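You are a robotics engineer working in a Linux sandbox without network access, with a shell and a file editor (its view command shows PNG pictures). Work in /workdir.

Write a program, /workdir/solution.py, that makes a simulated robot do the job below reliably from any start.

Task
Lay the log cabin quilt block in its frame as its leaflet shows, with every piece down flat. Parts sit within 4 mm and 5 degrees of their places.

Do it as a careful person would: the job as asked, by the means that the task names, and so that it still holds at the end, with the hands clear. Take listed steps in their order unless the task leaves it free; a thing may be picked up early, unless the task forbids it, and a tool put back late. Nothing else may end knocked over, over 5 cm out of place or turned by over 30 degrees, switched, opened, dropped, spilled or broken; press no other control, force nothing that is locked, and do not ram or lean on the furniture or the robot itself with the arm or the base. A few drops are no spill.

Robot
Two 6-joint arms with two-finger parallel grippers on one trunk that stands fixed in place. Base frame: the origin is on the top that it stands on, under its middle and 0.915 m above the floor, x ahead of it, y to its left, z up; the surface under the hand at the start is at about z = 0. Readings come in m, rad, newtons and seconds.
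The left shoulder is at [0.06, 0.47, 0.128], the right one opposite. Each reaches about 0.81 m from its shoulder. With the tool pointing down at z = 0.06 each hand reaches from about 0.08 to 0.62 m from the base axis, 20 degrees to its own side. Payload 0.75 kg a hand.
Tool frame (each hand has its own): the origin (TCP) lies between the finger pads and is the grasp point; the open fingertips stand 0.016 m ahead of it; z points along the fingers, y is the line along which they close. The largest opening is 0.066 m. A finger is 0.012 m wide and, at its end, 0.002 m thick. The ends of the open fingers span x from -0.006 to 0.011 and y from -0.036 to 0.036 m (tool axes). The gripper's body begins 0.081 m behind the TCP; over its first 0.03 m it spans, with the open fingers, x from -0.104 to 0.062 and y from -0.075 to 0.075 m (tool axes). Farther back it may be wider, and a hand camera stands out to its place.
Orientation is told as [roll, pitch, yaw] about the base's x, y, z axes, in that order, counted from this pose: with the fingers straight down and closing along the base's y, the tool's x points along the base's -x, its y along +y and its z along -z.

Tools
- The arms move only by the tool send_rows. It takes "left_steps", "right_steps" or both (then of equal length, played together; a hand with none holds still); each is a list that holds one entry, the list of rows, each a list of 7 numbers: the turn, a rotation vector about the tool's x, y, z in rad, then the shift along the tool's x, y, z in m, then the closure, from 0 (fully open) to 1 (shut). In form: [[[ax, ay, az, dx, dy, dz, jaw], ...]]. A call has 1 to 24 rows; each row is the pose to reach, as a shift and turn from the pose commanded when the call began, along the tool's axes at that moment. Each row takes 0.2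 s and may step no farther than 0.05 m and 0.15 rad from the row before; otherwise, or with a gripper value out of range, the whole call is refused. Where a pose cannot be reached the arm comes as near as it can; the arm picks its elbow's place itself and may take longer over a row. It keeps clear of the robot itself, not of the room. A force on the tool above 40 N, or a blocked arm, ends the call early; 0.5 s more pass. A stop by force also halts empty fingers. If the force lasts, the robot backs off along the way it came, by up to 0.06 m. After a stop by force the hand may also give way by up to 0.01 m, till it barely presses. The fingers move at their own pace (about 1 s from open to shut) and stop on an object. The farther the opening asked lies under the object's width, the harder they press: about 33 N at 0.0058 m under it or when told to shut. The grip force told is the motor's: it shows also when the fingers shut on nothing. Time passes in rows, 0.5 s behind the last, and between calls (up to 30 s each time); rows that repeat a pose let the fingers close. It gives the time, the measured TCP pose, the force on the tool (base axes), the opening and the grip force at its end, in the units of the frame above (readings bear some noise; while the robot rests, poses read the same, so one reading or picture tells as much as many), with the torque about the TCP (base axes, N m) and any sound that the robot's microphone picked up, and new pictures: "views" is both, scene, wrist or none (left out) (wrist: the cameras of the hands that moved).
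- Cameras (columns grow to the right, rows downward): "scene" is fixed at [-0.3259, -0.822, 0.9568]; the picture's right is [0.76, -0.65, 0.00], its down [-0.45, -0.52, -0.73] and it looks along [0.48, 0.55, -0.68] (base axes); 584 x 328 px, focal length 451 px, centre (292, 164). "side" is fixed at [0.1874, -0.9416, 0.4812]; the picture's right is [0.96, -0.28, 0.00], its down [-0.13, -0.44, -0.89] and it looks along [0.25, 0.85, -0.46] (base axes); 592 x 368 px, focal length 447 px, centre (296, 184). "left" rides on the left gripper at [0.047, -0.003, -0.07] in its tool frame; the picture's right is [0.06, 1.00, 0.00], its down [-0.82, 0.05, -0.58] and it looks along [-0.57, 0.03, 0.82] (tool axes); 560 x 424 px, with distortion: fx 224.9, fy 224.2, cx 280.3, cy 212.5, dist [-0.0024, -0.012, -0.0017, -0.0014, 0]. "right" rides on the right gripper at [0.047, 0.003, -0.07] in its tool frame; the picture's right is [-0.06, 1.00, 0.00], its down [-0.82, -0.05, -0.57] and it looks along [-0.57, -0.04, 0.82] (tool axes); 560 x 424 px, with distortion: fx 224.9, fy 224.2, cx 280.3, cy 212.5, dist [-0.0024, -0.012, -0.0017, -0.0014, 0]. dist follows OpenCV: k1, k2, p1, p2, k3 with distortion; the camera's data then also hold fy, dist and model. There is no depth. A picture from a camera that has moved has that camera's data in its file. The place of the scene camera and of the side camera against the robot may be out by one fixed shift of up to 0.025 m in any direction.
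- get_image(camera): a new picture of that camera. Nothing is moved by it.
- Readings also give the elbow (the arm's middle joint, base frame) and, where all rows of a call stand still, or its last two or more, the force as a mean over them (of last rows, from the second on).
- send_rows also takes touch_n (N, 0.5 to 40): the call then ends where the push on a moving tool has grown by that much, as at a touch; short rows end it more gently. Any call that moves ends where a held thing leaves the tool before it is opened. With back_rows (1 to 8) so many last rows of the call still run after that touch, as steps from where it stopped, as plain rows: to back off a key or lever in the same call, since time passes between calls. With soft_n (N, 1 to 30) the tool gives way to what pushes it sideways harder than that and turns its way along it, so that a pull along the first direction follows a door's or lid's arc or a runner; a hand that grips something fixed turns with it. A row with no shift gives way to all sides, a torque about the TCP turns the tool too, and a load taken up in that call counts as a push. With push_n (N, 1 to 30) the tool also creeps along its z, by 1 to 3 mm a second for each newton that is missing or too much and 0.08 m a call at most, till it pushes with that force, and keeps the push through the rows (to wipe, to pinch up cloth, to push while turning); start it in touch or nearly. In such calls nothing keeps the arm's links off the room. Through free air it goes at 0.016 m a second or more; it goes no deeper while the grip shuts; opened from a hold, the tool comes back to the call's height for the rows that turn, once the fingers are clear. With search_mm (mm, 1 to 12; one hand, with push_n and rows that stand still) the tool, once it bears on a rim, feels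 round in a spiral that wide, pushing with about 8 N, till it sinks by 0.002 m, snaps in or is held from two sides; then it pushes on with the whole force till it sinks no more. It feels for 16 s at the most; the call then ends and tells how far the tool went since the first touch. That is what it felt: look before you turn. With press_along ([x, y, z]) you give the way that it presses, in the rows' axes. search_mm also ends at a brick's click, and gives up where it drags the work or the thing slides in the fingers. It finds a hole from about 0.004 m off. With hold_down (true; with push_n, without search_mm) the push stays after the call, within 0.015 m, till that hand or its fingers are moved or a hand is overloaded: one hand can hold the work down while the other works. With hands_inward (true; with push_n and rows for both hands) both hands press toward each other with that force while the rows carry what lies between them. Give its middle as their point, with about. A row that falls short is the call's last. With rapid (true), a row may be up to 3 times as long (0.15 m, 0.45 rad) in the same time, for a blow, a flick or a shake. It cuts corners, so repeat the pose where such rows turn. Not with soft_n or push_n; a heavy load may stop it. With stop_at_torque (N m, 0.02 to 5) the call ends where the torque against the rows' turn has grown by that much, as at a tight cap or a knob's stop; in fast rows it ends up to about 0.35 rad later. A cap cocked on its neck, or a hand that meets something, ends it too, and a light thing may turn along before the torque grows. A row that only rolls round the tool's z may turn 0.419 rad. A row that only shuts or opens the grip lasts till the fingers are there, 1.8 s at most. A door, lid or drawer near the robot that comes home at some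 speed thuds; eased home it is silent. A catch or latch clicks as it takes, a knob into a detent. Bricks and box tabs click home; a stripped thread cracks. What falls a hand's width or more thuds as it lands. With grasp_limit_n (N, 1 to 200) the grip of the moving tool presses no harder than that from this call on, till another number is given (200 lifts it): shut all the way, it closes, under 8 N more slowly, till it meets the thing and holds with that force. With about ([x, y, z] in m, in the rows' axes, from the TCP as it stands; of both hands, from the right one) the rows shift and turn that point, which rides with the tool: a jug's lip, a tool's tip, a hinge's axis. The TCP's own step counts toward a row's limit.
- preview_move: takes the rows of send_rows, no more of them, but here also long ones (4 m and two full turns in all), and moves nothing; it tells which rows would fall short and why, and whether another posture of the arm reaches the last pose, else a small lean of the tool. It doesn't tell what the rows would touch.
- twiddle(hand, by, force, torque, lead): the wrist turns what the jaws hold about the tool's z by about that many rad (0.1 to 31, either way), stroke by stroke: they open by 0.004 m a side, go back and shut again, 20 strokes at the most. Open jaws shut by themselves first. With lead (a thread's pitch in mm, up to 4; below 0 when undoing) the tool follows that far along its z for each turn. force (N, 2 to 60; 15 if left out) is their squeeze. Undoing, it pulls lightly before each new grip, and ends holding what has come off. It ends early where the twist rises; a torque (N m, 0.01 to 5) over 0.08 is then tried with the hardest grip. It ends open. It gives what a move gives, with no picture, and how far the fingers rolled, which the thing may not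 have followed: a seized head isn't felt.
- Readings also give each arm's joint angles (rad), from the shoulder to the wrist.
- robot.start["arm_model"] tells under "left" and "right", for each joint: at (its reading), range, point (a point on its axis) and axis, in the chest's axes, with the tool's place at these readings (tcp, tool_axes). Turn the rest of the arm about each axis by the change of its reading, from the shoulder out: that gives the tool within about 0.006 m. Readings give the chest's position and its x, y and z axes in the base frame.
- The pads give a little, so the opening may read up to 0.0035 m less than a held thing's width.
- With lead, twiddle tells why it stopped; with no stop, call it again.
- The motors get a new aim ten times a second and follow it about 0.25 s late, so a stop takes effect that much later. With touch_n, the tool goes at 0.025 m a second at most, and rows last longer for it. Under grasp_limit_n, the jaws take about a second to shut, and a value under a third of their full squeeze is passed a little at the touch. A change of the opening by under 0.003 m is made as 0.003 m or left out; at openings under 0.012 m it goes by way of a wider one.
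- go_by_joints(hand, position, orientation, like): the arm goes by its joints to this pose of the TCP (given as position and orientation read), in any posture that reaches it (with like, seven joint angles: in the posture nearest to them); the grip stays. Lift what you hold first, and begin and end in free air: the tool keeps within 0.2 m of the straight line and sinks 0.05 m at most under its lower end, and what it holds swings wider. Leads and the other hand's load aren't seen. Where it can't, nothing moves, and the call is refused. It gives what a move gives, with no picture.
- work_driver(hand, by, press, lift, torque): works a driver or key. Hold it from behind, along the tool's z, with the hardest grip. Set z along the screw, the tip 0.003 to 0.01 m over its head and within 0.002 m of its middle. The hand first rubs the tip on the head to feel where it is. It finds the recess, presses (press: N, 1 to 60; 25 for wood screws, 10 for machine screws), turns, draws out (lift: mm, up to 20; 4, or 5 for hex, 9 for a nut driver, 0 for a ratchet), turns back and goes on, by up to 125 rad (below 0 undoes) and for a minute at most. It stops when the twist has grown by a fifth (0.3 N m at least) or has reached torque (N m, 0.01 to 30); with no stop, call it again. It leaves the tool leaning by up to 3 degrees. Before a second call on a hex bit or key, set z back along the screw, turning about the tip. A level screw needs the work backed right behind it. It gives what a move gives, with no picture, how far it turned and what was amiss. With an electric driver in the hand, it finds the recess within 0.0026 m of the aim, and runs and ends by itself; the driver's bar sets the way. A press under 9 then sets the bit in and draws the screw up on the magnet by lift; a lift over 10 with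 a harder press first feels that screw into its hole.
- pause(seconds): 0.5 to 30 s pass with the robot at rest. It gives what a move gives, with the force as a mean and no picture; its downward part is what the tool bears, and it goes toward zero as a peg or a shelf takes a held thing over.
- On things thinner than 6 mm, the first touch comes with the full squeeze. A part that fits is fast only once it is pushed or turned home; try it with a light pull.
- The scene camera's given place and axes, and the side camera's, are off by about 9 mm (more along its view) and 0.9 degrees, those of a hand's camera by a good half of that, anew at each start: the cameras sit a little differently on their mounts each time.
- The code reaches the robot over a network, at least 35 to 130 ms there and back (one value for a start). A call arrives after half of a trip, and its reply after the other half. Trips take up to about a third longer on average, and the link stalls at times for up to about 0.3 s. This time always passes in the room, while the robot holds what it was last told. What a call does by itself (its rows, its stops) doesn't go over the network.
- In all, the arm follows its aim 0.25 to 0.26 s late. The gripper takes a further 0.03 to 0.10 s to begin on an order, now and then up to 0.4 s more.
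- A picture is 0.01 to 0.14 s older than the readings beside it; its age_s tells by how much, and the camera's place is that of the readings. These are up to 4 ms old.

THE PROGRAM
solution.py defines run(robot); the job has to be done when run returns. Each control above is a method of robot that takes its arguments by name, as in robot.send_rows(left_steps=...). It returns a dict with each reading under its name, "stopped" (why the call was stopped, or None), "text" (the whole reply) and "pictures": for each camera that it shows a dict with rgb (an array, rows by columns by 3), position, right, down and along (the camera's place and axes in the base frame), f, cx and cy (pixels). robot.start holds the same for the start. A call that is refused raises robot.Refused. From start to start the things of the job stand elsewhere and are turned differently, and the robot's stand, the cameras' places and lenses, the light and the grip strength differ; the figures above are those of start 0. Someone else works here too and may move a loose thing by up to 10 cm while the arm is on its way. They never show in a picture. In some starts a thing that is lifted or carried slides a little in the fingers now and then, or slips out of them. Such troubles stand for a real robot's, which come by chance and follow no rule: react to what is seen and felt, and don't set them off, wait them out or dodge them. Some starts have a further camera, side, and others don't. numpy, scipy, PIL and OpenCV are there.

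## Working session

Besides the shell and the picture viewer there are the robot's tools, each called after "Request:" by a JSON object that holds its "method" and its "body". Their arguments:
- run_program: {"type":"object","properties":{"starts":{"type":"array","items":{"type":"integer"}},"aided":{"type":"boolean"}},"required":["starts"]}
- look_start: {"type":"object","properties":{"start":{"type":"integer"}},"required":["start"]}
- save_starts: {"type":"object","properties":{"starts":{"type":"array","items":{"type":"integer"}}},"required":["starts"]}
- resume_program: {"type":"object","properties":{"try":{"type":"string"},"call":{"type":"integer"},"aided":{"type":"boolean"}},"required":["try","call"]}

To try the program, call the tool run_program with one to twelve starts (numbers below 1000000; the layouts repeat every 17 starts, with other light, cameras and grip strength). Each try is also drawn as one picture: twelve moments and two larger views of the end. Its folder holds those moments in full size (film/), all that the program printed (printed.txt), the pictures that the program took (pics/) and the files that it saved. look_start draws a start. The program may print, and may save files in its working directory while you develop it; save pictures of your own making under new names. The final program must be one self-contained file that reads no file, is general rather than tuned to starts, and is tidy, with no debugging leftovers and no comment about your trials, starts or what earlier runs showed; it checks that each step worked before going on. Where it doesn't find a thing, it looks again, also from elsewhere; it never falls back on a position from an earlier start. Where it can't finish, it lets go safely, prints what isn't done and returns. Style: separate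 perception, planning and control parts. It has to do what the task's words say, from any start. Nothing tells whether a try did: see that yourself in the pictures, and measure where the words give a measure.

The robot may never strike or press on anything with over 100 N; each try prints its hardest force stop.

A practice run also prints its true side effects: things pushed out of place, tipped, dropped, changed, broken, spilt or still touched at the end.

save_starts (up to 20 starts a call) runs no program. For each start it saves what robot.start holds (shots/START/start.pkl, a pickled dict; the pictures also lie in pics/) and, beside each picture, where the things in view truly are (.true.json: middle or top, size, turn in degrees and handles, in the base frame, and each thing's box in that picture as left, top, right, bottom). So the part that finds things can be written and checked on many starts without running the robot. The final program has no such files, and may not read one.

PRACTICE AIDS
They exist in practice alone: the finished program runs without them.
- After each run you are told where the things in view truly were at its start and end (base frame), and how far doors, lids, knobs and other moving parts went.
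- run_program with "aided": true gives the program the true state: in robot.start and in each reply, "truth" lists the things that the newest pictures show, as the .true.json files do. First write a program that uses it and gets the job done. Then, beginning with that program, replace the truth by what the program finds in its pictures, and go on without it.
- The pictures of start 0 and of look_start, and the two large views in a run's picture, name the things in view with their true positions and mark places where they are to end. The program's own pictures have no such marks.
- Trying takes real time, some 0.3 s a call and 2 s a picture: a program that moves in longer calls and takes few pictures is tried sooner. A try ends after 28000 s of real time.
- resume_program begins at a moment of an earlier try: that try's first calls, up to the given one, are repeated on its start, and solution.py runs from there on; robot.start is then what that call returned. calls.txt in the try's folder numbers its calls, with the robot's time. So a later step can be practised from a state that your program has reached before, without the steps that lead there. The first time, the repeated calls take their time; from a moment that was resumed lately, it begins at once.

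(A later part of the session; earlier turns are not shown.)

```bash
cd /workdir; sed -n 274,292p src/2_perception.py; cat src/3_scene.py src/4_control.py
```

```text
        columns = np.clip(steps @ jacobian.T / PROFILE_STEP + middle + 0.5, 0, 2 * middle).astype(int)
        merit = 80 * smooth.ravel()[columns + rows] @ weights / weights.sum() - 0.5 * ((steps + offset) ** 2).sum(1)
        elite = steps[np.argsort(-merit)[:50]]
        best, mean, covariance = elite[0], elite.mean(0), 1.5 * np.atleast_2d(np.cov(elite.T))
    return best


class Support(namedtuple('Support', 'length edges ends colour')):
    @property
    def merit(self):
        return self.edges + 0.3 * self.colour

    def confirms(self, ends, share):
        """The picture shows a piece there, with at least so many ends and that share of its edges."""
        return (self.length > 60 and self.edges > share and self.colour > share - 0.15
                and sum(end > 0.35 for end in self.ends) >= ends and min(self.ends, default=1) > 0.12)


class Belief:


class HandCamera:
    """Turns the robot's replies into pictures, once it knows how it sits on the hand."""

    def __init__(self, start, calibration):
        self.calibration, self.side = calibration, calibration.chain.side
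        data = start['pictures'][self.side]
        axes = Rotation.from_matrix(np.c_[data['right'], data['down'], data['along']]).as_matrix()
        self.mount = inv(read_tool(start, self.side) @ Calibration.PADS) @ pose(data['position'], axes)
        self.white = table_white(data['rgb'])

    def picture(self, reply):
        picture = Picture(reply['pictures'][self.side], self.white, self.calibration,
                          self.calibration.chain.angles_in(reply), self.mount)
        picture.hide_fingers(reply[self.side + '_opening'])
        return picture

    def calibrate(self, replies):
        self.white = np.median([table_white(reply['pictures'][self.side]['rgb']) for reply in replies], axis=0)
        views = [(self.picture(reply), reply[self.side + '_opening']) for reply in replies]
        mount, share = calibrate_mount(views, self.mount)
        if share > 0.7:
            self.mount = mount
        return share > 0.7


class TopView:
    """What a picture shows, laid out as seen from straight above, for matching outlines."""

    def __init__(self, picture, step):
        self.picture, self.step = picture, step
        eye, ahead = picture.camera[:3, 3], picture.camera[:3, 2]
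        axis = self._axis(max(0.3, 1.1 * eye[2]))
        self.grid = eye[:2] + eye[2] * ahead[:2] + np.dstack(np.meshgrid(axis, axis, indexing='ij'))

    def _axis(self, radius):
        return np.arange(-(radius // self.step), radius // self.step + 1) * self.step

    def layer(self, image, height):
        return sample(image, self.picture.project(np.dstack([self.grid, np.full(self.grid.shape[:2], height)])))

    def matches(self, terms, radius, period, count):
        """The best (score, position, yaw) for a sum of terms (layer, stencil(x, y), weight)."""
        x, y = np.meshgrid(self._axis(radius), self._axis(radius), indexing='ij')
        yaws = np.arange(-period / 2, period / 2, 5 * DEG)
        scores = np.zeros((len(yaws),) + self.grid.shape[:2], np.float32)
        for score, cos, sin in zip(scores, np.cos(yaws), np.sin(yaws)):
            for layer, stencil, weight in terms:
                kernel = np.float32(stencil(abs(cos * x + sin * y), abs(cos * y - sin * x)))
                score += cv2.filter2D(layer, -1, weight * kernel / kernel.sum(), borderType=cv2.BORDER_CONSTANT)
        best = scores.max(0)
        peaks = np.argwhere((best == cv2.dilate(best, np.ones((9, 9)))) & (best > 0.25))
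        return [(best[row, column], self.grid[row, column], yaws[scores[:, row, column].argmax()])
                for row, column in sorted(peaks, key=lambda peak: -best[tuple(peak)])[:count]]


def frame_candidates(picture):
    """Poses at which a square of dark rim shows, the camera being a little higher or lower."""
    def band(inner, outer):
        return lambda x, y: (inner <= np.maximum(x, y)) & (np.maximum(x, y) < outer)

    view, eye, found = TopView(picture, 4 * MM), picture.camera[:3, 3], []
    for scale in (0.93, 1, 1.07):
        rim, wood = (view.layer(picture.likeness(material) * picture.clear, eye[2] - scale * (eye[2] - RIM_TOP))
                     for material in ('rim', 'wood'))
        terms = [(rim, band(OPENING, OUTSIDE), 1), (rim, band(OUTSIDE + 6 * MM, OUTSIDE + 20 * MM), -0.5),
                 (rim, band(OPENING - 20 * MM, OPENING - 6 * MM), -0.5), (wood, band(0, OPENING), 0.3)]
        found += [(score, level((*eye[:2] + (position - eye[:2]) / scale, 0), yaw))
                  for score, position, yaw in view.matches(terms, 0.19, np.pi / 2, 1)]
    return [placement for _, placement in sorted(found, key=lambda match: -match[0])]


def piece_candidates(picture, piece, base, bodies):
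    """Poses at which the piece's colour fills its outline, if it lies at the height base."""
    unexplained = picture.clear.copy()
    for body in bodies:
        if body.boxes[0].material == piece.colour:
            cv2.fillPoly(unexplained, [np.int32(picture.outline(body))], 0)
    if (picture.likeness(piece.colour) * unexplained).sum() < 80:
        return []
    view = TopView(picture, 3 * MM)
    length, width, height = piece.size
    levels = (base + 0.2 * height, base + height)
    clear = np.minimum(*(view.layer(unexplained, z) for z in levels))
    filled = np.minimum(*(view.layer(picture.likeness(piece.colour), z) for z in levels)) * clear

    def inside(x, y, margin=0.0):
        return (x < length / 2 + margin) & (y < width / 2 + margin)

    around = filled + 0.3 * (1 - clear)
    terms = [(1.5 * filled - 0.5 * clear, inside, 1),
             (around, lambda x, y: inside(x, y, 12 * MM) & (y > width / 2 + 3 * MM), -0.5),
             (around, lambda x, y: inside(x, y, 12 * MM) & (x > length / 2 + 3 * MM) & (y < width / 2), -0.5)]
    return [level((*position, base + height / 2), yaw)
            for _, position, yaw in view.matches(terms, length / 2 + 25 * MM, np.pi, 3)]


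class Scene:
    """Where the frame and the pieces are.  Each picture refines that and the arms' calibration."""

    NEARBY = 0.08       # how far a calibration's remainder holds

    def __init__(self, calibrations):
        self.frame = Frame()
        self.pieces = [Piece(entry) for entry in PATTERN]
        self.held = None
        self.belief = Belief([*calibrations, self.frame, *self.pieces])
        for calibration in calibrations:
            self.belief.loosen({calibration: np.diag(Calibration.SPREAD)})
        self._viewpoints = {}

    def bodies(self):
        return [body for body in [self.frame] + self.pieces if body.pose is not None and body is not self.held]

    def on_frame(self):
        return [body for body in self.bodies() if body.on_frame]

    def unsettle(self, body, own):
        self.belief.unsettle(body, own, self.on_frame() if body is self.frame else ())

    def put(self, piece, placement, own, witness):
        """Notes the piece at a new pose, which a picture or an arm tells within a spread."""
        self.belief.put(piece, placement, own, witness)
        piece.on_frame = (self.frame.pose is not None and
                          abs(apply(inv(self.frame.pose), placement[:3, 3])[:2]).max() < OUTSIDE)

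    def forget_around(self, tool):
        for piece in self.pieces:
            if piece in self.bodies() and not piece.on_frame and norm(difference(piece.pose, tool)[:2]) < 0.2:
                piece.pose = None

    def enter(self, picture):
        """Lets the calibration's remainder fade with the way from that camera's last picture."""
        calibration = picture.calibration
        step = difference(picture.tool, self._viewpoints.get(calibration, picture.tool))
        self._viewpoints[calibration] = picture.tool
        kept = np.ones(Calibration.UNKNOWNS)
        kept[Calibration.REMAINDER] = 0.95 * np.exp(-(norm(step[:3]) + 0.1 * norm(step[3:])) / self.NEARBY)
        calibration.estimate = calibration.estimate * kept
        self.belief.fade(calibration, kept)
        self.belief.loosen({calibration: np.diag(np.sqrt(1 - kept ** 2) * Calibration.SPREAD)})
        picture.place()

    def follow_frame(self, picture, *unsettled, anew=False):
        """Aligns the frame and what rests on it, but for the unsettled pieces, with the picture.
        Tells whether they are there: anew the picture has to prove that, else only not to gainsay it."""
        group = [body for body in self.on_frame() if body not in unsettled]
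        fit = Fit(self.belief, picture, self.bodies(), group).search(*group).refine()
        support = fit.support(*group)
        length, share = (500, 0.75) if anew else (120, 0.5)
        return fit.conclude(support.length > length and support.edges > share) or (support.length < 180 and not anew)

    def _fit_alone(self, picture, piece, guess, own):
        """Aligns the piece's edges with the picture, leaving all else as it is."""
        bodies = [body for body in self.bodies() if body is not piece] + [piece]
        return Fit(Belief([piece]).put(piece, guess, own), picture, bodies, [piece]).search(piece).refine()

    def _follow_print(self, picture, piece):
        """Aligns the piece by its print, if that shows near by, and then by its edges."""
        placement = piece.print.locate(picture, piece.pose) if piece.print else None
        if placement is not None:
            self._fit_alone(picture, piece, placement, piece.freedom(0.6, 0.4, 0.8, 1.2))
        return placement is not None

    def follow_piece(self, picture, piece):
        """Aligns the piece with the picture, and tells whether it is about where it was."""
        if self._follow_print(picture, piece):
            self.put(piece, piece.pose, piece.freedom(0.5, 0.3, 0.7, 0.7), picture)
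            return True
        fit = Fit(self.belief, picture, self.bodies(), [piece]).search(piece).refine()
        return fit.conclude(fit.support(piece).confirms(ends=1, share=0.6))

    def follow_held(self, picture, grip):
        """The held piece's pose in the tool frame, or None if it is not about where grip says."""
        piece = self.held
        piece.pose = picture.tool @ grip
        if not self._follow_print(picture, piece):
            fit = self._fit_alone(picture, piece, piece.pose, piece.freedom(1, 0.7, 2, 2))
            if not fit.support(piece).confirms(ends=1, share=0.6):
                return None
        picture.hide_piece(piece)
        return inv(picture.tool) @ piece.pose

    def shows(self, picture, piece):
        """Whether the piece's top is in view and has its colour."""
        pixels = picture.project(apply(piece.pose, (np.mgrid[-0.4:0.4:9j, -0.3:0.3:3j, 0.5:1].reshape(3, -1).T
                                                    * piece.size)))
        bodies = self.bodies()
        mine = faces_seen(picture, bodies, pixels) == face_label(bodies.index(piece), piece.colour, 2, 1)
        pixels = pixels[mine & (sample(picture.clear, pixels) > 0.99)]
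        return len(pixels) > 3 and sample(picture.likeness(piece.colour), pixels).mean() > 0.4

    def clearance(self, points, piece):
        """How far the points keep from the table and from all bodies but the piece."""
        return min([points[:, 2].min()] +
                   [(abs(apply(inv(body.pose), points) - box.centre) - box.half).max(1).min()
                    for body in self.bodies() if body is not piece for box in body.boxes])

    def clutter(self, picture, points):
        """The share of the points at which the picture shows a piece's colour, but the model no piece."""
        pixels = picture.project(points)
        free = (faces_seen(picture, self.bodies(), pixels) < 0) * sample(picture.clear * picture.tinted, pixels)
        colours = {piece.colour for piece in self.pieces if not piece.laid}
        return np.mean(free * np.max([sample(picture.likeness(colour), pixels) for colour in colours], axis=0))

    def find_frame(self, picture):
        """Looks for the frame all over the picture; what rests on it goes along."""
        frame = self.frame
        before = {body: body.pose for body in self.on_frame()}
        last = before.get(frame, pose())
        for candidate in frame_candidates(picture):
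            frame.pose = level(candidate[:3, 3], yaw_of(last) + wrap(yaw_of(candidate) - yaw_of(last), np.pi / 2))
            for body in before:
                body.pose = frame.pose @ inv(last) @ before[body]
            self.unsettle(frame, spread(8, 0, 0, 3))
            if self.follow_frame(picture, anew=True):
                return True
        frame.pose = None
        for body in before:
            body.pose = before[body]
        return False

    def _find(self, picture, piece, guesses, own, ends, share):
        """Notes the piece at the possible pose that fits best from the guesses, if that is confirmed."""
        fits = []
        for guess in guesses:
            support = self._fit_alone(picture, piece, guess, own).support(piece)
            if support.confirms(ends, share) and -4 * MM < self.room_below(piece) < TRAY_LIP + 4 * MM:
                fits.append((support.merit - 0.05 * abs(np.sin(2 * tilt_of(piece.pose))), piece.pose))
        piece.pose = None
        if fits:
            self.put(piece, max(fits, key=itemgetter(0))[1], own / 2, picture)
        return bool(fits)

    def room_below(self, piece):
        return self.clearance(apply(piece.pose, 0.999 * piece.points(25)), piece)

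    def _candidates(self, picture, piece, bases):
        piece.pose, piece.print, piece.on_side = None, None, False
        return [candidate for base in bases for candidate in piece_candidates(picture, piece, base, self.bodies())
                if candidate[0, 3] < WORK_DEPTH]

    def find_on_tray(self, picture, piece):
        """Looks all over the picture for the piece, lying flat on a tray."""
        guesses = self._candidates(picture, piece, [TRAY_FLOOR])
        return self._find(picture, piece, guesses, piece.freedom(6, 5, 6, 0), ends=2, share=0.8)

    def find_anyhow(self, picture, piece, ends, share):
        """Looks all over the picture for the piece, lying on any face or leaning."""
        guesses = [candidate @ spin(z=yaw) @ spin(x=roll)
                   for candidate in self._candidates(picture, piece, np.array([5, 18, 31, 44]) * MM)
                   for yaw in np.arange(0, np.pi, piece.period) for roll in np.arange(0, np.pi, np.pi / 8)]
        if not self._find(picture, piece, guesses, spread(5, 6, 9, 4), ends, share):
            return False
        quarters = max(range(4), key=lambda count: (piece.pose @ spin(x=count * np.pi / 2))[2, 2])
        piece.pose, piece.on_side = piece.pose @ spin(x=quarters * np.pi / 2), quarters % 2 == 1
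        return True

    def recognise(self, picture, piece):
        """Takes the print of the face that is up, unless that is known again as the top."""
        if piece.tumbles:
            upright = piece.pose @ shift(z=(piece.size[2] - piece.shape[2]) / 2)
            for yaw in np.arange(0, 2 * np.pi, piece.top.period):
                placement = piece.top.locate(picture, upright @ spin(z=yaw))
                if placement is not None:
                    piece.pose, piece.print, piece.on_side, piece.tumbles = placement, piece.top, False, 0
                    return
        piece.print = Print(picture, piece)
        if not piece.tumbles:
            piece.top = piece.print


# ======================================================================================
# Control
# ======================================================================================

class Arm:
    """Moves one hand to true poses.

    Each soft joint only moves once its command leads it by enough to overcome weight and
    friction, so the rows carry that lead.  The last row of a move leads by the weight alone, so
    that the joints do not creep on.
    """

    WIDEST = 0.066
    FAST, SLOW, GENTLE = 28 * MM, 12 * MM, 3 * MM       # mean way per row
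    TURN_PER_METRE = 3.2                                # a row's turn per way

    def __init__(self, robot, side):
        self.robot, self.side = robot, side
        self.chain = Chain(robot.start, side)
        self.calibration = Calibration(self.chain)
        self.reply = robot.start
        self.command = None                 # the pose last sent; unknown at first and after a stop
        self.closure = 0.0
        self.learnt = np.zeros((2, 6))      # additions to the leads, backward and forward

    @property
    def angles(self):
        return self.chain.angles_in(self.reply)

    @property
    def tool(self):
        return self.calibration.tool(self.angles)

    @property
    def opening(self):
        return self.reply[self.side + '_opening']

    def _command_for(self, angles, directions):
        """The pose to send for these angles, the joints moving backward (-1), forward (1) or not."""
        reach = norm((self.chain.forward(angles)[0][:3, 3] - self.chain.shoulder)[:2])
        backward, forward = self.learnt + 1e-3 * np.array([[-3, -1.5 - 87 * reach, -13, -2.5, -4, -3],
                                                           [3, 9.5 - 29 * reach, 0.5, 2.5, 5, 3]])
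        return self.chain.forward(angles + (backward + forward + directions * (forward - backward)) / 2)[0]

    def _path(self, goals, pace):
        """Poses a row apart, easing into and out of each goal."""
        path = [self.tool]
        for goal in goals:
            first = path[-1]
            step = difference(goal, first)
            rows = int(np.ceil(max(norm(step[:3]), norm(step[3:]) / self.TURN_PER_METRE) / pace)) + 1
            path += [displaced(first, step * (1 - np.cos(np.pi * row / rows)) / 2) for row in range(1, rows + 1)]
        return path[1:]

    def _follow(self, goals, pace):
        """Goes through the poses.  Gives the joints' last directions and their misses."""
        angles = [self.angles]
        for tool in self._path(goals, pace):
            angles.append(self.calibration.angles_for(tool, angles[-1]))
        changes = np.diff(angles, axis=0)
        directions = np.sign(changes) * (abs(changes) > 1e-4)
        commands = [self._command_for(*row) for row in zip(angles, np.vstack([directions[0], directions]))]
        self._send(commands + [commands[-1], self._command_for(angles[-1], 0)])
        return directions[-1], angles[-1] - self.angles

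    def _send(self, commands):
        poses = [self.command]
        for command in commands:
            first = poses[-1]
            step = difference(command, first)
            parts = int(max(norm(step[:3]) / 0.049, norm(step[3:]) / 0.147)) + 1
            poses += [displaced(first, step * (part + 1) / parts) for part in range(parts)]
        for batch in np.array_split(poses[1:], np.ceil((len(poses) - 1) / 24)):
            self._rows([[*turn_of(step), *step[:3, 3]] for step in inv(self.command) @ batch])
            self.command = batch[-1]

    def _rows(self, rows):
        rows = [[*map(float, row), self.closure] for row in rows]
        self._call(self.robot.send_rows, views='none', **{self.side + '_steps': [rows]})

    def _call(self, control, **arguments):
        try:
            self.reply = control(**arguments)
            trouble = self.reply['stopped'] or ('out of reach' if 'out of reach' in self.reply['text'] else None)
        except self.robot.Refused as refusal:
            trouble = refusal
        if trouble:
            self.command = None
            raise Mishap(f'the {self.side} arm stopped: {trouble}')

    def move(self, *goals, pace=FAST, within=None):
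        """Goes through the poses; in free air, within tells how near to settle at the last."""
        directions, misses = self._follow(goals, pace)
        for _ in range(4 if within else 0):
            for row, direction in enumerate((-1, 1)):
                self.learnt[row] += 0.15 * misses * (directions == direction)
            self.learnt = np.clip(self.learnt, -6e-3, 6e-3)
            miss = difference(goals[-1], self.tool)
            if max(abs(miss[:3]).max(), 0.1 * abs(miss[3:]).max()) < within:
                break
            directions, misses = self._follow(goals[-1:], self.GENTLE)

    def regain(self, height, yaws):
        """Rises to free air and levels the hand by the joints, within a range of yaws.  After that
        the command is known."""
        if self.tool[2, 3] < height - 0.01:
            self.command = self._command_for(self.angles, 0)
            self._follow([self.chain.drawn_in(shift(z=height - self.tool[2, 3]) @ self.tool)], self.SLOW)
        reading = read_tool(self.reply, self.side)
        yaw = float(np.clip(yaw_of(reading @ FINGERS_DOWN), *yaws))
        goal = self.chain.drawn_in(level(reading[:3, 3] + (0, 0, 10 * MM), yaw) @ FINGERS_DOWN)
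        self._call(self.robot.go_by_joints, hand=self.side, position=goal[:3, 3].tolist(),
                   orientation=[0.0, 0.0, yaw], like=list(self.reply[self.side + '_joint angles']))
        self.command = goal

    def set_fingers(self, opening, wait=True):
        """Sets the opening at once, or else during the next move."""
        self.closure = float(np.clip(1 - opening / self.WIDEST, 0, 1))
        if wait:
            self._rows([np.zeros(6)])

    def photograph(self):
        """The last readings together with a new picture."""
        return {**self.reply, 'pictures': self.robot.get_image(camera=self.side)['pictures']}
```

```bash
cd /workdir; sed -n 1,300p src/5_planning.py
```

```text
# ======================================================================================
# Planning
# ======================================================================================

CLEAR_HEIGHT = 62 * MM      # what travels stays above this, and so above every piece
FARTHEST_GRIP = 0.40        # farther ahead the hand would meet what stands behind the work
SHALLOW_GRIP = 5.4 * MM     # so deep the fingers reach down a log that they push to its wall
LOOKOUTS = ((0.17, 0.05), (0.28, 0.06), (0.16, 0.22), (0.29, 0.22), (0.32, 0.4), (0.19, 0.42))     # ahead, aside
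ATTEMPTS = 8                # per step


class Unfinished(Exception):
    """The job cannot be completed."""


class FrameLost(Mishap):
    """The frame has to be looked for from higher up."""


class BadGrip(Mishap):
    """The held piece has to be put down and taken anew."""


def flip_toward(aim, yaw, period):
    """The turn by whole periods that brings the yaw nearest to the aim."""
    return spin(z=period * np.round((aim - yaw) / period))


# The middle's offset along the seat, the wider gap to the outer wall, the height of the higher
# end's underside, and how far that lies above the other's.
Misfit = namedtuple('Misfit', 'along gap height slant')


class Seat:
    """Where a piece lies once all before it are pushed outward, and the walls around it.

    Its x points to the end that goes in first, the one with the higher wall; side tells which way
    along its y the outer wall is, and is 0 for the hearth.
    """

    def __init__(self, piece, walls):
        """walls maps (axis, sign) to the distance and top of the free space's wall; it is updated."""
        self.size = length, width, height = piece.size
        self.period = piece.period
        along = int(abs(piece.place[0, 0]) < 0.5)
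        across, side = 1 - along, int(np.sign(piece.place[1 - along, 3]))
        end = max((1, -1), key=lambda sign: walls[along, sign][1])
        self.first_wall, self.last_wall = walls[along, end][1], walls[along, -end][1]
        self.outer_wall = walls[across, side or 1][1]
        self.slack = walls[along, 1][0] + walls[along, -1][0] - length
        centre = np.array([(walls[axis, 1][0] - walls[axis, -1][0]) / 2 for axis in (0, 1)])
        if side:
            centre[across] = side * (walls[across, side][0] - width / 2)
            walls[across, side] = (walls[across, side][0] - width, FLOOR + height)
        self.pose = level((*centre, 0), along * np.pi / 2 + (end < 0) * np.pi)
        self.side = side * np.sign(self.pose[across, 1])

    def at(self, along, outward, first_end, last_end):
        """A pose in the frame's axes: off the seat's middle, its ends' undersides at these heights."""
        return (self.pose @ shift(along, outward * self.side, (first_end + last_end) / 2)
                @ spin(y=np.arcsin((last_end - first_end) / self.size[0])) @ shift(z=self.size[2] / 2))

    def lowest(self, depth):
        """How low the piece's underside can go before fingers that hold it so deep meet the wall."""
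        return max(FLOOR + 1 * MM, self.outer_wall + 2.2 * MM + depth - self.size[2])

    def way_in(self, lowest):
        """The poses that lead from above the seat to between its walls, and last down to the lowest.

        A log dips one end in, well clear of the walls, and slides up to that end's wall; that
        brings the other end clear, so it can go down level.  The hearth goes straight down.
        """
        within = max(lowest, self.last_wall - 5 * MM)
        if not self.side:
            return [self.at(0, 0, height, height) for height in (self.first_wall + 3 * MM, within, lowest)]
        first, last = self.first_wall - 4.5 * MM, self.last_wall + 3.5 * MM
        back, ahead, inward = self.slack / 2 - 4.5 * MM, 3 * MM - self.slack / 2, -4 * MM
        return [self.at(back, inward, first + 9.5 * MM, last + 9.5 * MM), self.at(back, inward, first, last),
                self.at(ahead, inward, first, last), self.at(ahead, inward, within, within),
                self.at(ahead, inward, lowest, lowest)]

    def misfit(self, placement):
        """How a piece at a pose in the frame's axes is off the seat."""
        placement = inv(self.pose) @ placement
        ends = apply(placement @ flip_toward(0, yaw_of(placement), self.period),
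                     np.array([(1, 0, -1), (-1, 0, -1)]) * self.size / 2)
        gaps = -ends[:, 1] * self.side if self.side else abs(ends[:, 1])
        return Misfit(abs(ends[:, 0].mean()), gaps.max(), ends[:, 2].max(), np.ptp(ends[:, 2]))

    def holds(self, placement):
        """Whether a piece at that pose in the frame's axes is laid."""
        misfit = self.misfit(placement)
        return (misfit.height < FLOOR + 3 * MM and misfit.along < self.slack / 2 + 1.5 * MM
                and misfit.gap < (1.5 if self.side else 3) * MM)


Grasp = namedtuple('Grasp', 'tool opening depth')


def finger_room(opening):
    """Points that fill the lower part of both fingers, in the tool frame."""
    up, along, out, side = np.meshgrid(np.arange(0, 41, 5) * MM, (0, 0.5, 1), (0, 0.5, 1), (1, -1))
    return np.stack([-4.75 * MM - 0.37 * up + along * (9.5 * MM + 0.57 * up),
                     side * (opening / 2 + out * (3.1 * MM + 0.43 * up)), FINGERTIP - up], -1).reshape(-1, 3)


def grasp_for(scene, piece, pictures):
    """The grasp that is as deep, as near the middle and as wide open as the neighbours allow, both
    the known ones and those that only the pictures show."""
    length, width, height = piece.size
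    placement = piece.pose @ flip_toward(yaw_of(pictures[-1].tool @ FINGERS_DOWN), yaw_of(piece.pose), piece.period)
    drawn_back = np.clip(min(0, FARTHEST_GRIP - placement[0, 3]) * placement[0, 0], -length / 4, length / 4)
    others = [along for along in np.linspace(-0.35, 0.35, 11) * (length - 10 * MM)
              if apply(placement, (along, 0, 0))[0] < FARTHEST_GRIP]
    options = []
    for along in [drawn_back] + others:
        for depth in (min(11 * MM, 0.6 * height), 6 * MM):
            for play in (8 * MM, 5 * MM, 3 * MM):
                tool = placement @ shift(along, 0, height / 2 + FINGERTIP - depth) @ FINGERS_DOWN
                opening = min(width + 2 * play, Arm.WIDEST)
                fingers = apply(tool, finger_room(opening))
                room = min(scene.clearance(fingers, piece), 2.5 * MM)
                doubt = max(scene.clutter(picture, fingers) for picture in pictures)
                merit = 10 * room + depth + play - 0.2 * abs(along - drawn_back) - ramp(doubt, 0.03, 0.12) / 25
                options.append((merit, Grasp(tool, opening, depth)))
    return max(options, key=itemgetter(0))[1]


class Hand:
    """An arm with its camera."""

    def __init__(self, robot, side):
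        self.arm = Arm(robot, side)
        self.camera = HandCamera(robot.start, self.arm.calibration)
        self.outward = 1 if side == 'left' else -1
        self.easy_yaw = -30 * DEG * self.outward
        self.home = self.station(0.2, 0.22) if side == 'left' else self.station(0.24, 0.37)
        self.parked = False

    def station(self, ahead, aside, height=0.3):
        return self.arm.chain.drawn_in(shift(ahead, aside * self.outward, height) @ FINGERS_DOWN)

    def easiest(self, piece, placement, grip=FINGERS_DOWN):
        """The turn of the piece into itself that spares the wrist, for a pose and a grip."""
        return flip_toward(self.easy_yaw, yaw_of(placement @ inv(grip) @ FINGERS_DOWN), piece.period)

    def reaches(self, piece, placement):
        """Whether it can carry the piece to above that pose."""
        return self.arm.chain.reaches(shift(*placement[:2, 3], CLEAR_HEIGHT + piece.size[2] + 8 * MM) @ FINGERS_DOWN)


class Job:
    JOLT = spread(0.8, 0, 0, 0.4)       # how far the loose frame slides at a touch

    def __init__(self, robot):
        self.left, self.right = self.hands = Hand(robot, 'left'), Hand(robot, 'right')
        self.scene = Scene([hand.arm.calibration for hand in self.hands])
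        walls = {(axis, sign): (OPENING, RIM_TOP) for axis in (0, 1) for sign in (1, -1)}
        self.seats = {piece: Seat(piece, walls) for piece in self.scene.pieces}
        self.active = self.right    # the hand that moved last
        self.holder = None          # the hand that holds scene.held
        self.grip = None            # that piece's pose in its tool frame
        self.origin = None          # where it was taken from
        self.flip = None            # and which way round it is to be put down

    # ---- getting about ----

    def travel_height(self, hand):
        if hand is not self.holder:
            return CLEAR_HEIGHT + FINGERTIP + 10 * MM
        return CLEAR_HEIGHT + self.grip[2, 3] + abs(self.grip[2, :3]) @ self.scene.held.size / 2

    def aloft(self, hand, tool):
        return hand.arm.chain.drawn_in(shift(z=max(0, self.travel_height(hand) - tool[2, 3])) @ tool)

    def travel(self, hand, goal):
        """Goes up, over and down to the goal, the other hand having made way."""
        for other in self.hands:
            if other is not hand:
                self.park(other)
        self.active, hand.parked = hand, False
        self._fly(hand, goal)

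    def _fly(self, hand, goal):
        low = [tool for tool in (hand.arm.tool, goal) if tool[2, 3] < self.travel_height(hand) - 4 * MM]
        hand.arm.move(*(self.aloft(hand, tool) for tool in low), goal)

    def park(self, hand):
        if not hand.parked:
            self._fly(hand, hand.home)
            hand.parked = True

    # ---- looking ----

    def picture(self, hand):
        """A new picture.  If the hand holds a piece, it also tells how the piece sits."""
        picture = hand.camera.picture(hand.arm.photograph())
        self.scene.enter(picture)
        if hand is self.holder:
            self.check_hold()
            grip = self.scene.follow_held(picture, self.grip)
            if grip is None:
                raise BadGrip(f'the {self.scene.held.name} is not seen in the fingers')
            self.grip = grip
        return picture

    def see_frame(self, picture, *unsettled):
        scene = self.scene
        if not scene.follow_frame(picture, *unsettled):
            scene.unsettle(scene.frame, spread(5, 0, 0, 2))
            if not scene.follow_frame(picture, *unsettled, anew=True):
                raise FrameLost('the frame is not where it was')

    def see_piece(self, hand, piece, own):
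        """Looks at a piece that may have shifted by a spread.  Gives the picture."""
        scene, picture = self.scene, self.picture(hand)
        if piece.on_frame:
            self.see_frame(picture, piece)
        scene.unsettle(piece, own)
        if not scene.follow_piece(picture, piece):
            scene.find_piece(picture, piece, anyhow=True)
            raise Mishap(f'the {piece.name} is not where it was')
        return picture

    def find_frame(self, hand):
        for ahead, aside in ((0.19, 0.05), (0.28, 0.12), (0.19, 0.22), (0.3, 0.3)):
            self.travel(hand, hand.station(ahead, aside, 0.25))
            if self.scene.find_frame(self.picture(hand)):
                return
        raise Unfinished('the frame is not to be found')

    def calibrate(self, hand):
        for aside in (0.05, 0.2, 0.3):
            hand.arm.set_fingers(25 * MM, wait=False)
            self.travel(hand, hand.station(0.19, aside, 0.25))
            narrow = hand.arm.photograph()
            hand.arm.set_fingers(Arm.WIDEST)
            if hand.camera.calibrate([narrow, hand.arm.photograph()]):
                return
        raise Unfinished(f'the {hand.arm.side} camera does not show the fingers')

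    def survey(self, hand):
        """Gets to know the hand's camera, the frame and the pieces on the hand's own tray."""
        self.calibrate(hand)
        self.find_frame(hand)
        self.park(hand)
        self.find_missing(self.picture(hand))

    def find_missing(self, picture):
        for piece in self.scene.pieces:
            if piece.pose is None:
                self.scene.find_piece(picture, piece)

    def search(self, piece, hands):
        """Looks over the table from place after place until the piece is found."""
        for hand in hands:
            hand.arm.set_fingers(Arm.WIDEST, wait=False)
            for station in [hand.home] + [hand.station(*place, 0.22) for place in LOOKOUTS]:
                self.travel(hand, station)
                picture = self.picture(hand)
                self.find_missing(picture)
                if piece.pose is not None or self.scene.find_piece(picture, piece, anyhow=True):
                    return
        raise Unfinished(f'the {piece.name} is not to be found')

    def look_over(self, hand, piece, own):
        """Looks at the piece from where all of it shows.  Gives the picture."""
        length, _, height = piece.size
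        over = level(piece.pose[:3, 3], yaw_of(piece.pose @ hand.easiest(piece, piece.pose)))
        view = over @ shift(-max(0, length / 2 - 25 * MM), 0, height / 2 + 66 * MM) @ FINGERS_DOWN
        self.travel(hand, self.aloft(hand, view))
        return self.see_piece(hand, piece, own)

    # ---- taking and putting ----

    def seat_of(self, piece):
        return self.scene.frame.pose @ self.seats[piece].pose

    def can_lay(self, hand, piece):
        """Whether the hand reaches the piece's seat, and not from far across, where it is unsteady."""
        seat = self.seat_of(piece)
        return hand.reaches(piece, seat) and seat[1, 3] * hand.outward > -0.05

    def hand_for(self, piece):
        able = [hand for hand in (self.right, self.left) if hand.reaches(piece, piece.pose)]
        if not able:
            raise Unfinished(f'the {piece.name} is out of reach')
        return max(able, key=lambda hand: self.can_lay(hand, piece))

    def pick(self, hand, piece):
        arm, scene, width = hand.arm, self.scene, piece.size[1]
        arm.set_fingers(width + 16 * MM, wait=False)
        pictures = [self.look_over(hand, piece, piece.freedom(2, 2, 0.5, 0))]
        piece.print = piece.print or Print(pictures[0], piece)
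        grasp = grasp_for(scene, piece, pictures)
        arm.move(grasp.tool @ shift(z=-grasp.depth - 10 * MM))
        pictures.append(self.see_piece(hand, piece, piece.freedom(0.5, 0.5, 0, 0)))
        grasp = grasp_for(scene, piece, pictures)
```

```bash
cd /workdir; sed -n 300,520p src/5_planning.py; cat dev/hooks.py dev/extra.py dev/build.sh
```

```text
        grasp = grasp_for(scene, piece, pictures)
        if abs(arm.opening - grasp.opening) > 3 * MM:
            arm.set_fingers(grasp.opening)
        arm.move(grasp.tool @ shift(z=-grasp.depth - 4 * MM), grasp.tool, pace=Arm.SLOW, within=1 * MM)
        if piece.on_frame:
            scene.unsettle(scene.frame, self.JOLT / 2)
        self.origin = piece.pose
        self.take(hand, piece)
        arm.move(self.aloft(hand, arm.tool), pace=Arm.SLOW)
        self.check_hold()

    def take(self, hand, piece):
        """Shuts the fingers on the piece, which brings it into their middle."""
        grip = inv(hand.arm.tool) @ piece.pose
        self.holder, self.scene.held, self.grip = hand, piece, shift(y=-grip[1, 3]) @ grip
        piece.on_frame = False
        hand.arm.set_fingers(piece.size[1] - 7 * MM)
        self.check_hold()

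    def holds(self):
        return -4.5 * MM < self.holder.arm.opening - self.scene.held.size[1] < 2 * MM

    def check_hold(self):
        if not self.holds():
            raise Mishap(f'the {self.scene.held.name} is not in the fingers')

    def let_go(self, base, play=6 * MM):
        """Opens the fingers, so that the piece settles on the height base."""
        arm, piece = self.holder.arm, self.scene.held
        placement = arm.tool @ self.grip
        self.scene.put(piece, level((*placement[:2, 3], base + piece.size[2] / 2), yaw_of(placement)),
                       piece.freedom(1.5, 1.5, 0, 0), arm)
        self.holder = self.scene.held = None
        arm.set_fingers(piece.size[1] + 2 * play)

    def put_back(self):
        """Returns the held piece to where it was taken from."""
        hand, tool = self.holder, shift(z=1 * MM) @ self.origin @ inv(self.grip)
        self.travel(hand, self.aloft(hand, tool))
        hand.arm.move(tool, pace=Arm.SLOW)
        self.let_go(self.origin[2, 3] - self.scene.held.size[2] / 2)

    def tool_for(self, placement):
        """The tool's pose that brings the held piece to a pose in the frame's axes."""
        return self.scene.frame.pose @ placement @ self.flip @ inv(self.grip)

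    def line_up(self, hand, placement, within):
        """Brings the held piece from behind, where the frame shows best, to a pose above it."""
        self.flip = hand.easiest(self.scene.held, self.scene.frame.pose @ placement, self.grip)
        self.travel(hand, self.aloft(hand, self.tool_for(placement) @ shift(x=60 * MM)))
        for _ in range(6):
            self.see_frame(self.picture(hand))
            miss = difference(self.tool_for(placement), hand.arm.tool)
            if max(abs(miss[:3]).max(), abs(miss[3:]).max() * self.scene.held.size[0] / 2) < within:
                return
            hand.arm.move(self.tool_for(placement), pace=Arm.SLOW, within=within * 0.6)
        raise Mishap(f'the {self.scene.held.name} does not line up')

    def way_in(self, piece):
        seat = self.seats[piece]
        return seat.way_in(seat.lowest(piece.size[2] / 2 - apply(inv(self.grip), (0, 0, FINGERTIP))[2]))

    def held_misfit(self, hand, piece):
        """Looks how the held piece is off its seat, after it may have touched the frame."""
        self.scene.unsettle(self.scene.frame, self.JOLT)
        self.see_frame(self.picture(hand))
        return self.seats[piece].misfit(inv(self.scene.frame.pose) @ hand.arm.tool @ self.grip)

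    def ease(self, hand, piece, *placements):
        """Moves the held piece gently through poses in the frame's axes.  Gives its misfit."""
        hand.arm.move(*map(self.tool_for, placements), pace=Arm.GENTLE)
        misfit = self.held_misfit(hand, piece)
        if misfit.height > self.seats[piece].misfit(placements[-1]).height + 3.5 * MM:
            raise Mishap(f'the {piece.name} does not go down')
        return misfit

    def push_out(self, hand, piece):
        """Lets the log settle, takes it by its very top, so that the fingers clear the outer wall,
        and slides it to that wall."""
        arm, seat = hand.arm, self.seats[piece]
        self.let_go(FLOOR, play=2 * MM)
        excess = FLOOR + piece.size[2] - apply(arm.tool, (0, 0, FINGERTIP))[2] - SHALLOW_GRIP
        if abs(excess) > 1.1 * MM:
            arm.move(shift(z=excess) @ arm.tool, pace=Arm.GENTLE)
        self.take(hand, piece)
        if self.held_misfit(hand, piece).slant > (2.6 if seat.last_wall == RIM_TOP else 4.5) * MM:
            raise Mishap(f'an end of the {piece.name} is caught on the wall')
        for push in (1.5 * MM, 2 * MM, 3 * MM):
            if self.ease(hand, piece, seat.at(0, push, FLOOR, FLOOR)).gap < 0.7 * MM:
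                break

    def insert(self, hand, piece):
        """Lowers the held piece into its seat and lets go."""
        is_log = bool(self.seats[piece].side)
        self.line_up(hand, self.way_in(piece)[0], (2.5 if is_log else 1.3) * MM)
        self.ease(hand, piece, *self.way_in(piece)[1:-1])
        hand.arm.move(self.tool_for(self.way_in(piece)[-1]), pace=Arm.GENTLE)
        if is_log:
            self.push_out(hand, piece)
        self.let_go(FLOOR)
        self.scene.unsettle(self.scene.frame, self.JOLT)

    def hand_on(self, hand, piece):
        """Rests the piece where both hands reach it: on the first log, or else beside the frame."""
        frame, first = self.scene.frame, self.scene.pieces[0]
        spots = [(5 * MM, FLOOR + first.size[2])] * first.laid + [(55 * MM, 0)]
        for outward, base in spots:
            rest = self.seats[first].at(0, outward, base, base) @ shift(z=(piece.size[2] - first.size[2]) / 2)
            if all(each.reaches(piece, frame.pose @ rest) for each in self.hands):
                self.line_up(hand, shift(z=20 * MM) @ rest, 3 * MM)
                hand.arm.move(self.tool_for(shift(z=5 * MM) @ rest), self.tool_for(shift(z=0.5 * MM) @ rest),
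                              pace=2 * Arm.GENTLE)
                self.let_go(base)
                self.scene.unsettle(frame, self.JOLT)
                return
        raise Unfinished(f'the {piece.name} cannot be handed on')

    def seated(self, piece):
        return piece.on_frame and self.seats[piece].holds(inv(self.scene.frame.pose) @ piece.pose)

    def check(self, hand, piece):
        """Looks whether the piece lies flat in its seat."""
        picture = self.look_over(hand, piece, piece.freedom(0.5, 0.5, 2, 2))
        if not self.seated(piece):
            raise Mishap(f'the {piece.name} does not sit well')
        flat = level((*piece.pose[:2, 3], FLOOR + piece.size[2] / 2), yaw_of(piece.pose))
        self.scene.put(piece, flat, piece.freedom(0.5, 0.4, 0, 0), picture)
        piece.laid = True

    # ---- the whole ----

    def lay(self, piece):
        """Takes the piece from wherever it is to its seat, by way of the other hand if need be."""
        for _ in range(3):
            if self.holder is None:
                if piece.pose is None:
                    self.search(piece, sorted(self.hands, key=lambda hand: hand is not self.active))
                if self.seated(piece):
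                    return self.check(self.active, piece)
                self.pick(self.hand_for(piece), piece)
            if self.can_lay(self.holder, piece):
                self.insert(self.holder, piece)
                return self.check(self.active, piece)
            self.hand_on(self.holder, piece)
        raise Mishap(f'the {piece.name} does not get to a hand that reaches its seat')

    def recover(self, mishap):
        """Gets back to a state from which a step can begin."""
        for hand in self.hands:
            if hand.arm.command is None:
                self.scene.forget_around(hand.arm.tool)     # what it met may not be where it was seen
                hand.arm.regain(self.travel_height(hand), hand.easy_yaw + np.array([-90, 90]) * DEG)
        if self.holder and not self.holds():
            hand, piece = self.holder, self.scene.held
            self.holder = self.scene.held = piece.pose = None
            hand.arm.set_fingers(Arm.WIDEST, wait=False)
            self._fly(hand, hand.station(hand.arm.tool[0, 3] - 0.05, hand.outward * hand.arm.tool[1, 3], 0.18))
            self.scene.find_piece(self.picture(hand), piece, anyhow=True)
        if self.holder and isinstance(mishap, BadGrip):
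            self.put_back()
        if isinstance(mishap, FrameLost):
            self.find_frame(self.active)

    def persist(self, step, *arguments):
        """Does a step, and does it again after each mishap."""
        mishap = None
        for _ in range(ATTEMPTS):
            try:
                self.recover(mishap)
                return step(*arguments)
            except Mishap as trouble:
                print(f'Mishap: {trouble}.')
                mishap = trouble
        raise Unfinished(mishap)

    def inspect(self):
        """Looks over the finished block until it has seen every piece in it."""
        hand, unseen = self.right, self.scene.pieces
        hand.arm.set_fingers(Arm.WIDEST, wait=False)
        for back, aside in ((0.06, 0), (0.02, 0.05), (0.02, -0.05)):
            self.travel(hand, hand.arm.chain.drawn_in(self.scene.frame.pose @ shift(-back, aside, 0.22) @ FINGERS_DOWN))
            picture = self.picture(hand)
            self.see_frame(picture)
            unseen = [piece for piece in unseen if not (self.scene.shows(picture, piece) and self.seated(piece))]
            if not unseen:
                return
        for piece in unseen:
            piece.laid = False
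        raise Unfinished('the last look does not show every piece in its seat')

    def work(self):
        for hand in (self.right, self.left):
            self.persist(self.survey, hand)
        for piece in self.scene.pieces:
            self.persist(self.lay, piece)
        self.persist(self.inspect)

    def leave(self):
        if self.holder:
            self.put_back()
        for hand in self.hands:
            self.park(hand)


def run(robot):
    job = Job(robot)
    try:
        job.work()
        print('The quilt block is laid.')
    except Unfinished as reason:
        missing = ', '.join(piece.name for piece in job.scene.pieces if not piece.laid)
        print(f'Not done, as {reason}.  Not laid: {missing or "nothing"}.')
    try:
        job.persist(job.leave)
    except Unfinished as reason:
        print(f'The hands are not clear, as {reason}.')


# ---------------- development hooks ----------------
import sys as _sys, pickle as _pickle, time as _time, os as _os, traceback as _tb
np.set_printoptions(suppress=True, linewidth=200, precision=1)
_LOG = open('log.txt', 'w'); _S = dict(n=0, call=0, t=0, job=None, replies=[]); _ims = []
def log(*a):
    print(f'[{_S["call"]:3d} {_S["t"]:5.0f}]', *a, file=_LOG); _LOG.flush()
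_print = print
def print(*a, **k):
    _print(*a, **k)
    if 'file' not in k: log('PRINT', *a)
_U = np.array([MM] * 3 + [DEG] * 3)
def _draw(pic, bodies, measured=None, z=1.5, text=''):
    im = np.clip(pic.rgb[..., ::-1] * (.7 + .3 * pic.clear[..., None]), 0, 255).astype(np.uint8)
    im = cv2.resize(im, None, fx=z, fy=z, interpolation=cv2.INTER_CUBIC)
    e = Edges(pic, bodies, measured or bodies)
    if len(e.point):
        o, s = e.offsets(2)
        for p, a, b, al in zip(e.pixel, o, s, e.alone):
            c = ((0, 255, 0) if al else (255, 255, 0)) if abs(a) < (1 if al else 2) and b > 9 else (0, 0, 255)
            cv2.circle(im, tuple(np.int32((p + .5) * z * 16 - 8).tolist()), int(z * 10), c, -1, cv2.LINE_AA, 4)
    im = np.ascontiguousarray(im[::-1, ::-1]); cv2.putText(im, text, (5, 18), 0, .55, (0, 255, 255), 1, cv2.LINE_AA)
    return im
def _save(pic, bodies, text, measured=None):
    _os.makedirs('ov', exist_ok=True); _S['n'] += 1
    cv2.imwrite(f'ov/{_S["call"]:03d}_{_S["n"]:03d}.jpg', _draw(pic, bodies, measured, text=f'{_S["call"]} {text}'), [1, 85])
def _wrap(cls, name):
    def deco(f):
        old = getattr(cls, name); setattr(cls, name, lambda *a, **k: f(old, *a, **k))
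    return deco
_sup = []
@_wrap(Fit, 'support')
def _(old, s, *b):
    r = old(s, *b); _sup[:] = [f'L{r.length:.0f} e{r.edges:.2f} c{r.colour:.2f} ends{[round(float(x),2) for x in r.ends]}', s]
    return r
@_wrap(Fit, 'conclude')
def _(old, s, ok):
    body = s.measured[0]; y = s.root @ s.moved
    a = inv(s.first[body]) @ s.picture.calibration._tool(s.picture.angles, s.first[s.picture.calibration]); b = inv(body.pose) @ s.picture.tool
    log('  follow', body.name, ok, _sup[0], 'rel', difference(b, a) / _U, 'chi %.1f' % norm(s.moved), 'at', body.pose[:3, 3] / MM, round(yaw_of(body.pose) / DEG, 1))
    _save(s.picture, s.bodies, f'{"" if ok else "FAILED "}follow {body.name} {_sup[0]}', s.measured)
    return old(s, ok)
_match = []
@_wrap(Print, '_settle')
def _(old, s, *a):
    r = old(s, *a); _match.append(round(float(r[0]), 2)); return r
@_wrap(Print, 'locate')
def _(old, s, pic, guess):
    _match.clear(); r = old(s, pic, guess); sc = _S['job'].scene
    if sc.held is None:
        log('  print', s.piece.name, _match, None if r is None else difference(inv(guess) @ r, pose()) / _U)
        if r is not None: s.piece.pose = r; _save(pic, sc.bodies(), f'print {_match}', [s.piece])
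    return r
@_wrap(Job, '__init__')
def _(old, s, robot): old(s, robot); _S['job'] = s
@_wrap(Scene, 'follow_held')
def _(old, s, pic, grip):
    clear = pic.clear.copy(); _sup[:] = ['']; r = old(s, pic, grip)
    nominal = inv(shift(z=s.held.size[2] / 2 + FINGERTIP) @ FINGERS_DOWN)
    log('  held', _match, _sup[0], None if r is None else difference(inv(nominal) @ r, pose()) / _U, 'SLID %.1f' % ((r[2, 3] - grip[2, 3]) / MM) if r is not None and abs(r[2, 3] - grip[2, 3]) > 1e-3 else '')
    after, pic.clear = pic.clear, clear; _save(pic, s.bodies() + [s.held], f'held {r is not None} {_match} {_sup[0]}', [s.held]); pic.clear = after
    return r
@_wrap(Scene, 'shows')
def _(old, s, pic, piece):
    r = old(s, pic, piece); log('  shows', piece.name, r); return r
@_wrap(Scene, 'find_frame')
def _(old, s, pic):
    r = old(s, pic); log('  find_frame', r, _sup[:1], s.frame.pose is not None and (s.frame.pose[:2, 3] / MM, round(yaw_of(s.frame.pose) / DEG, 1)))
    r or _save(pic, s.bodies(), f'find_frame {r}'); return r
@_wrap(Scene, 'find_piece')
def _(old, s, pic, piece, anyhow=False):
    r = old(s, pic, piece, anyhow)
    if r or anyhow:
        log('  find_piece', piece.name, r, r and (piece.pose[:3, 3] / MM, round(yaw_of(piece.pose) / DEG, 1), round(tilt_of(piece.pose) / DEG, 1), piece.on_frame))
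        _save(pic, s.bodies(), f'find {piece.name} {r}')
    return r
@_wrap(Arm, 'move')
def _(old, s, *goals, **k):
    c = _S['call']
    old(s, *goals, **k)
    log('  move', s.side[0], goals[-1][:3, 3] / MM, round(yaw_of(goals[-1] @ FINGERS_DOWN) / DEG), 'miss', difference(s.tool, goals[-1]) / _U, 'calls', _S['call'] - c, 'op', round(s.opening / MM, 1))
@_wrap(Seat, 'misfit')
def _(old, s, placement):
    r = old(s, placement)
    if _sys._getframe(2).f_code.co_name == 'ease': return r
    q = inv(s.pose) @ placement; e = apply(q @ flip_toward(0, yaw_of(q), s.period), np.array([(1, 0, -1), (-1, 0, -1)]) * s.size / 2); e = e[np.argsort(-e[:, 0])]
    log('  MISFIT along %.1f' % (e[:, 0].mean() / MM), 'outward', e[:, 1] * (s.side or 1) / MM, 'up', (e[:, 2] - FLOOR) / MM); return r
@_wrap(HandCamera, 'calibrate')
def _(old, s, replies):
    m = s.mount; r = old(s, replies); log('  mount', s.side, r, difference(s.mount, m) / _U); return r
for _n in [n for n in ('pick', 'insert', 'hand_on', 'check', 'search', 'let_go', 'inspect', 'nudge', 'push_out', 'survey', 'put_back', 'right_up') if hasattr(Job, n)]:
    def _mk(n):
        @_wrap(Job, n)
        def _(old, s, *a, **k):
            log(n.upper(), *[x.name if hasattr(x, 'name') else x.arm.side for x in a if isinstance(x, (Piece, Hand))]); return old(s, *a, **k)
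    _mk(_n)
class _Spy:
    def __init__(s, robot): s._r = robot; s.start = robot.start; s.Refused = robot.Refused
    def __getattr__(s, n):
        f = getattr(s._r, n)
        def g(**k):
            r = f(**k); _S['call'] += 1; _S['t'] = r.get('t', _S['t'])
            if r.get('stopped') or 'sound' in r['text'] or 'heard' in r['text']: log('REPLY', r['stopped'], [l for l in r['text'].split('\n') if not l.startswith(('left_', 'right_', 'chest'))])
            _S['replies'].append((n, {**r, 'pictures': {c: {a: b for a, b in p.items() if a != 'rgb'} for c, p in r['pictures'].items()}}))
            return r
        return g
_run = run
def run(robot):
    t0 = _time.process_time()
    try: _run(_Spy(robot))
    except Exception: log(_tb.format_exc()); raise
    finally:
        _pickle.dump((robot.start, _S['replies']), open('replies.pkl', 'wb')); log('cpu', round(_time.process_time() - t0))
ATTEMPTS = 5
#!/bin/sh
cd /workdir && cat src/[0-9]_*.py > solution.py
[ "$1" = final ] || cat dev/hooks.py >> solution.py
[ -f dev/extra.py ] && [ "$1" != final ] && cat dev/extra.py >> solution.py
python3 -m py_compile solution.py && rm -rf __pycache__ && wc -l solution.py
```

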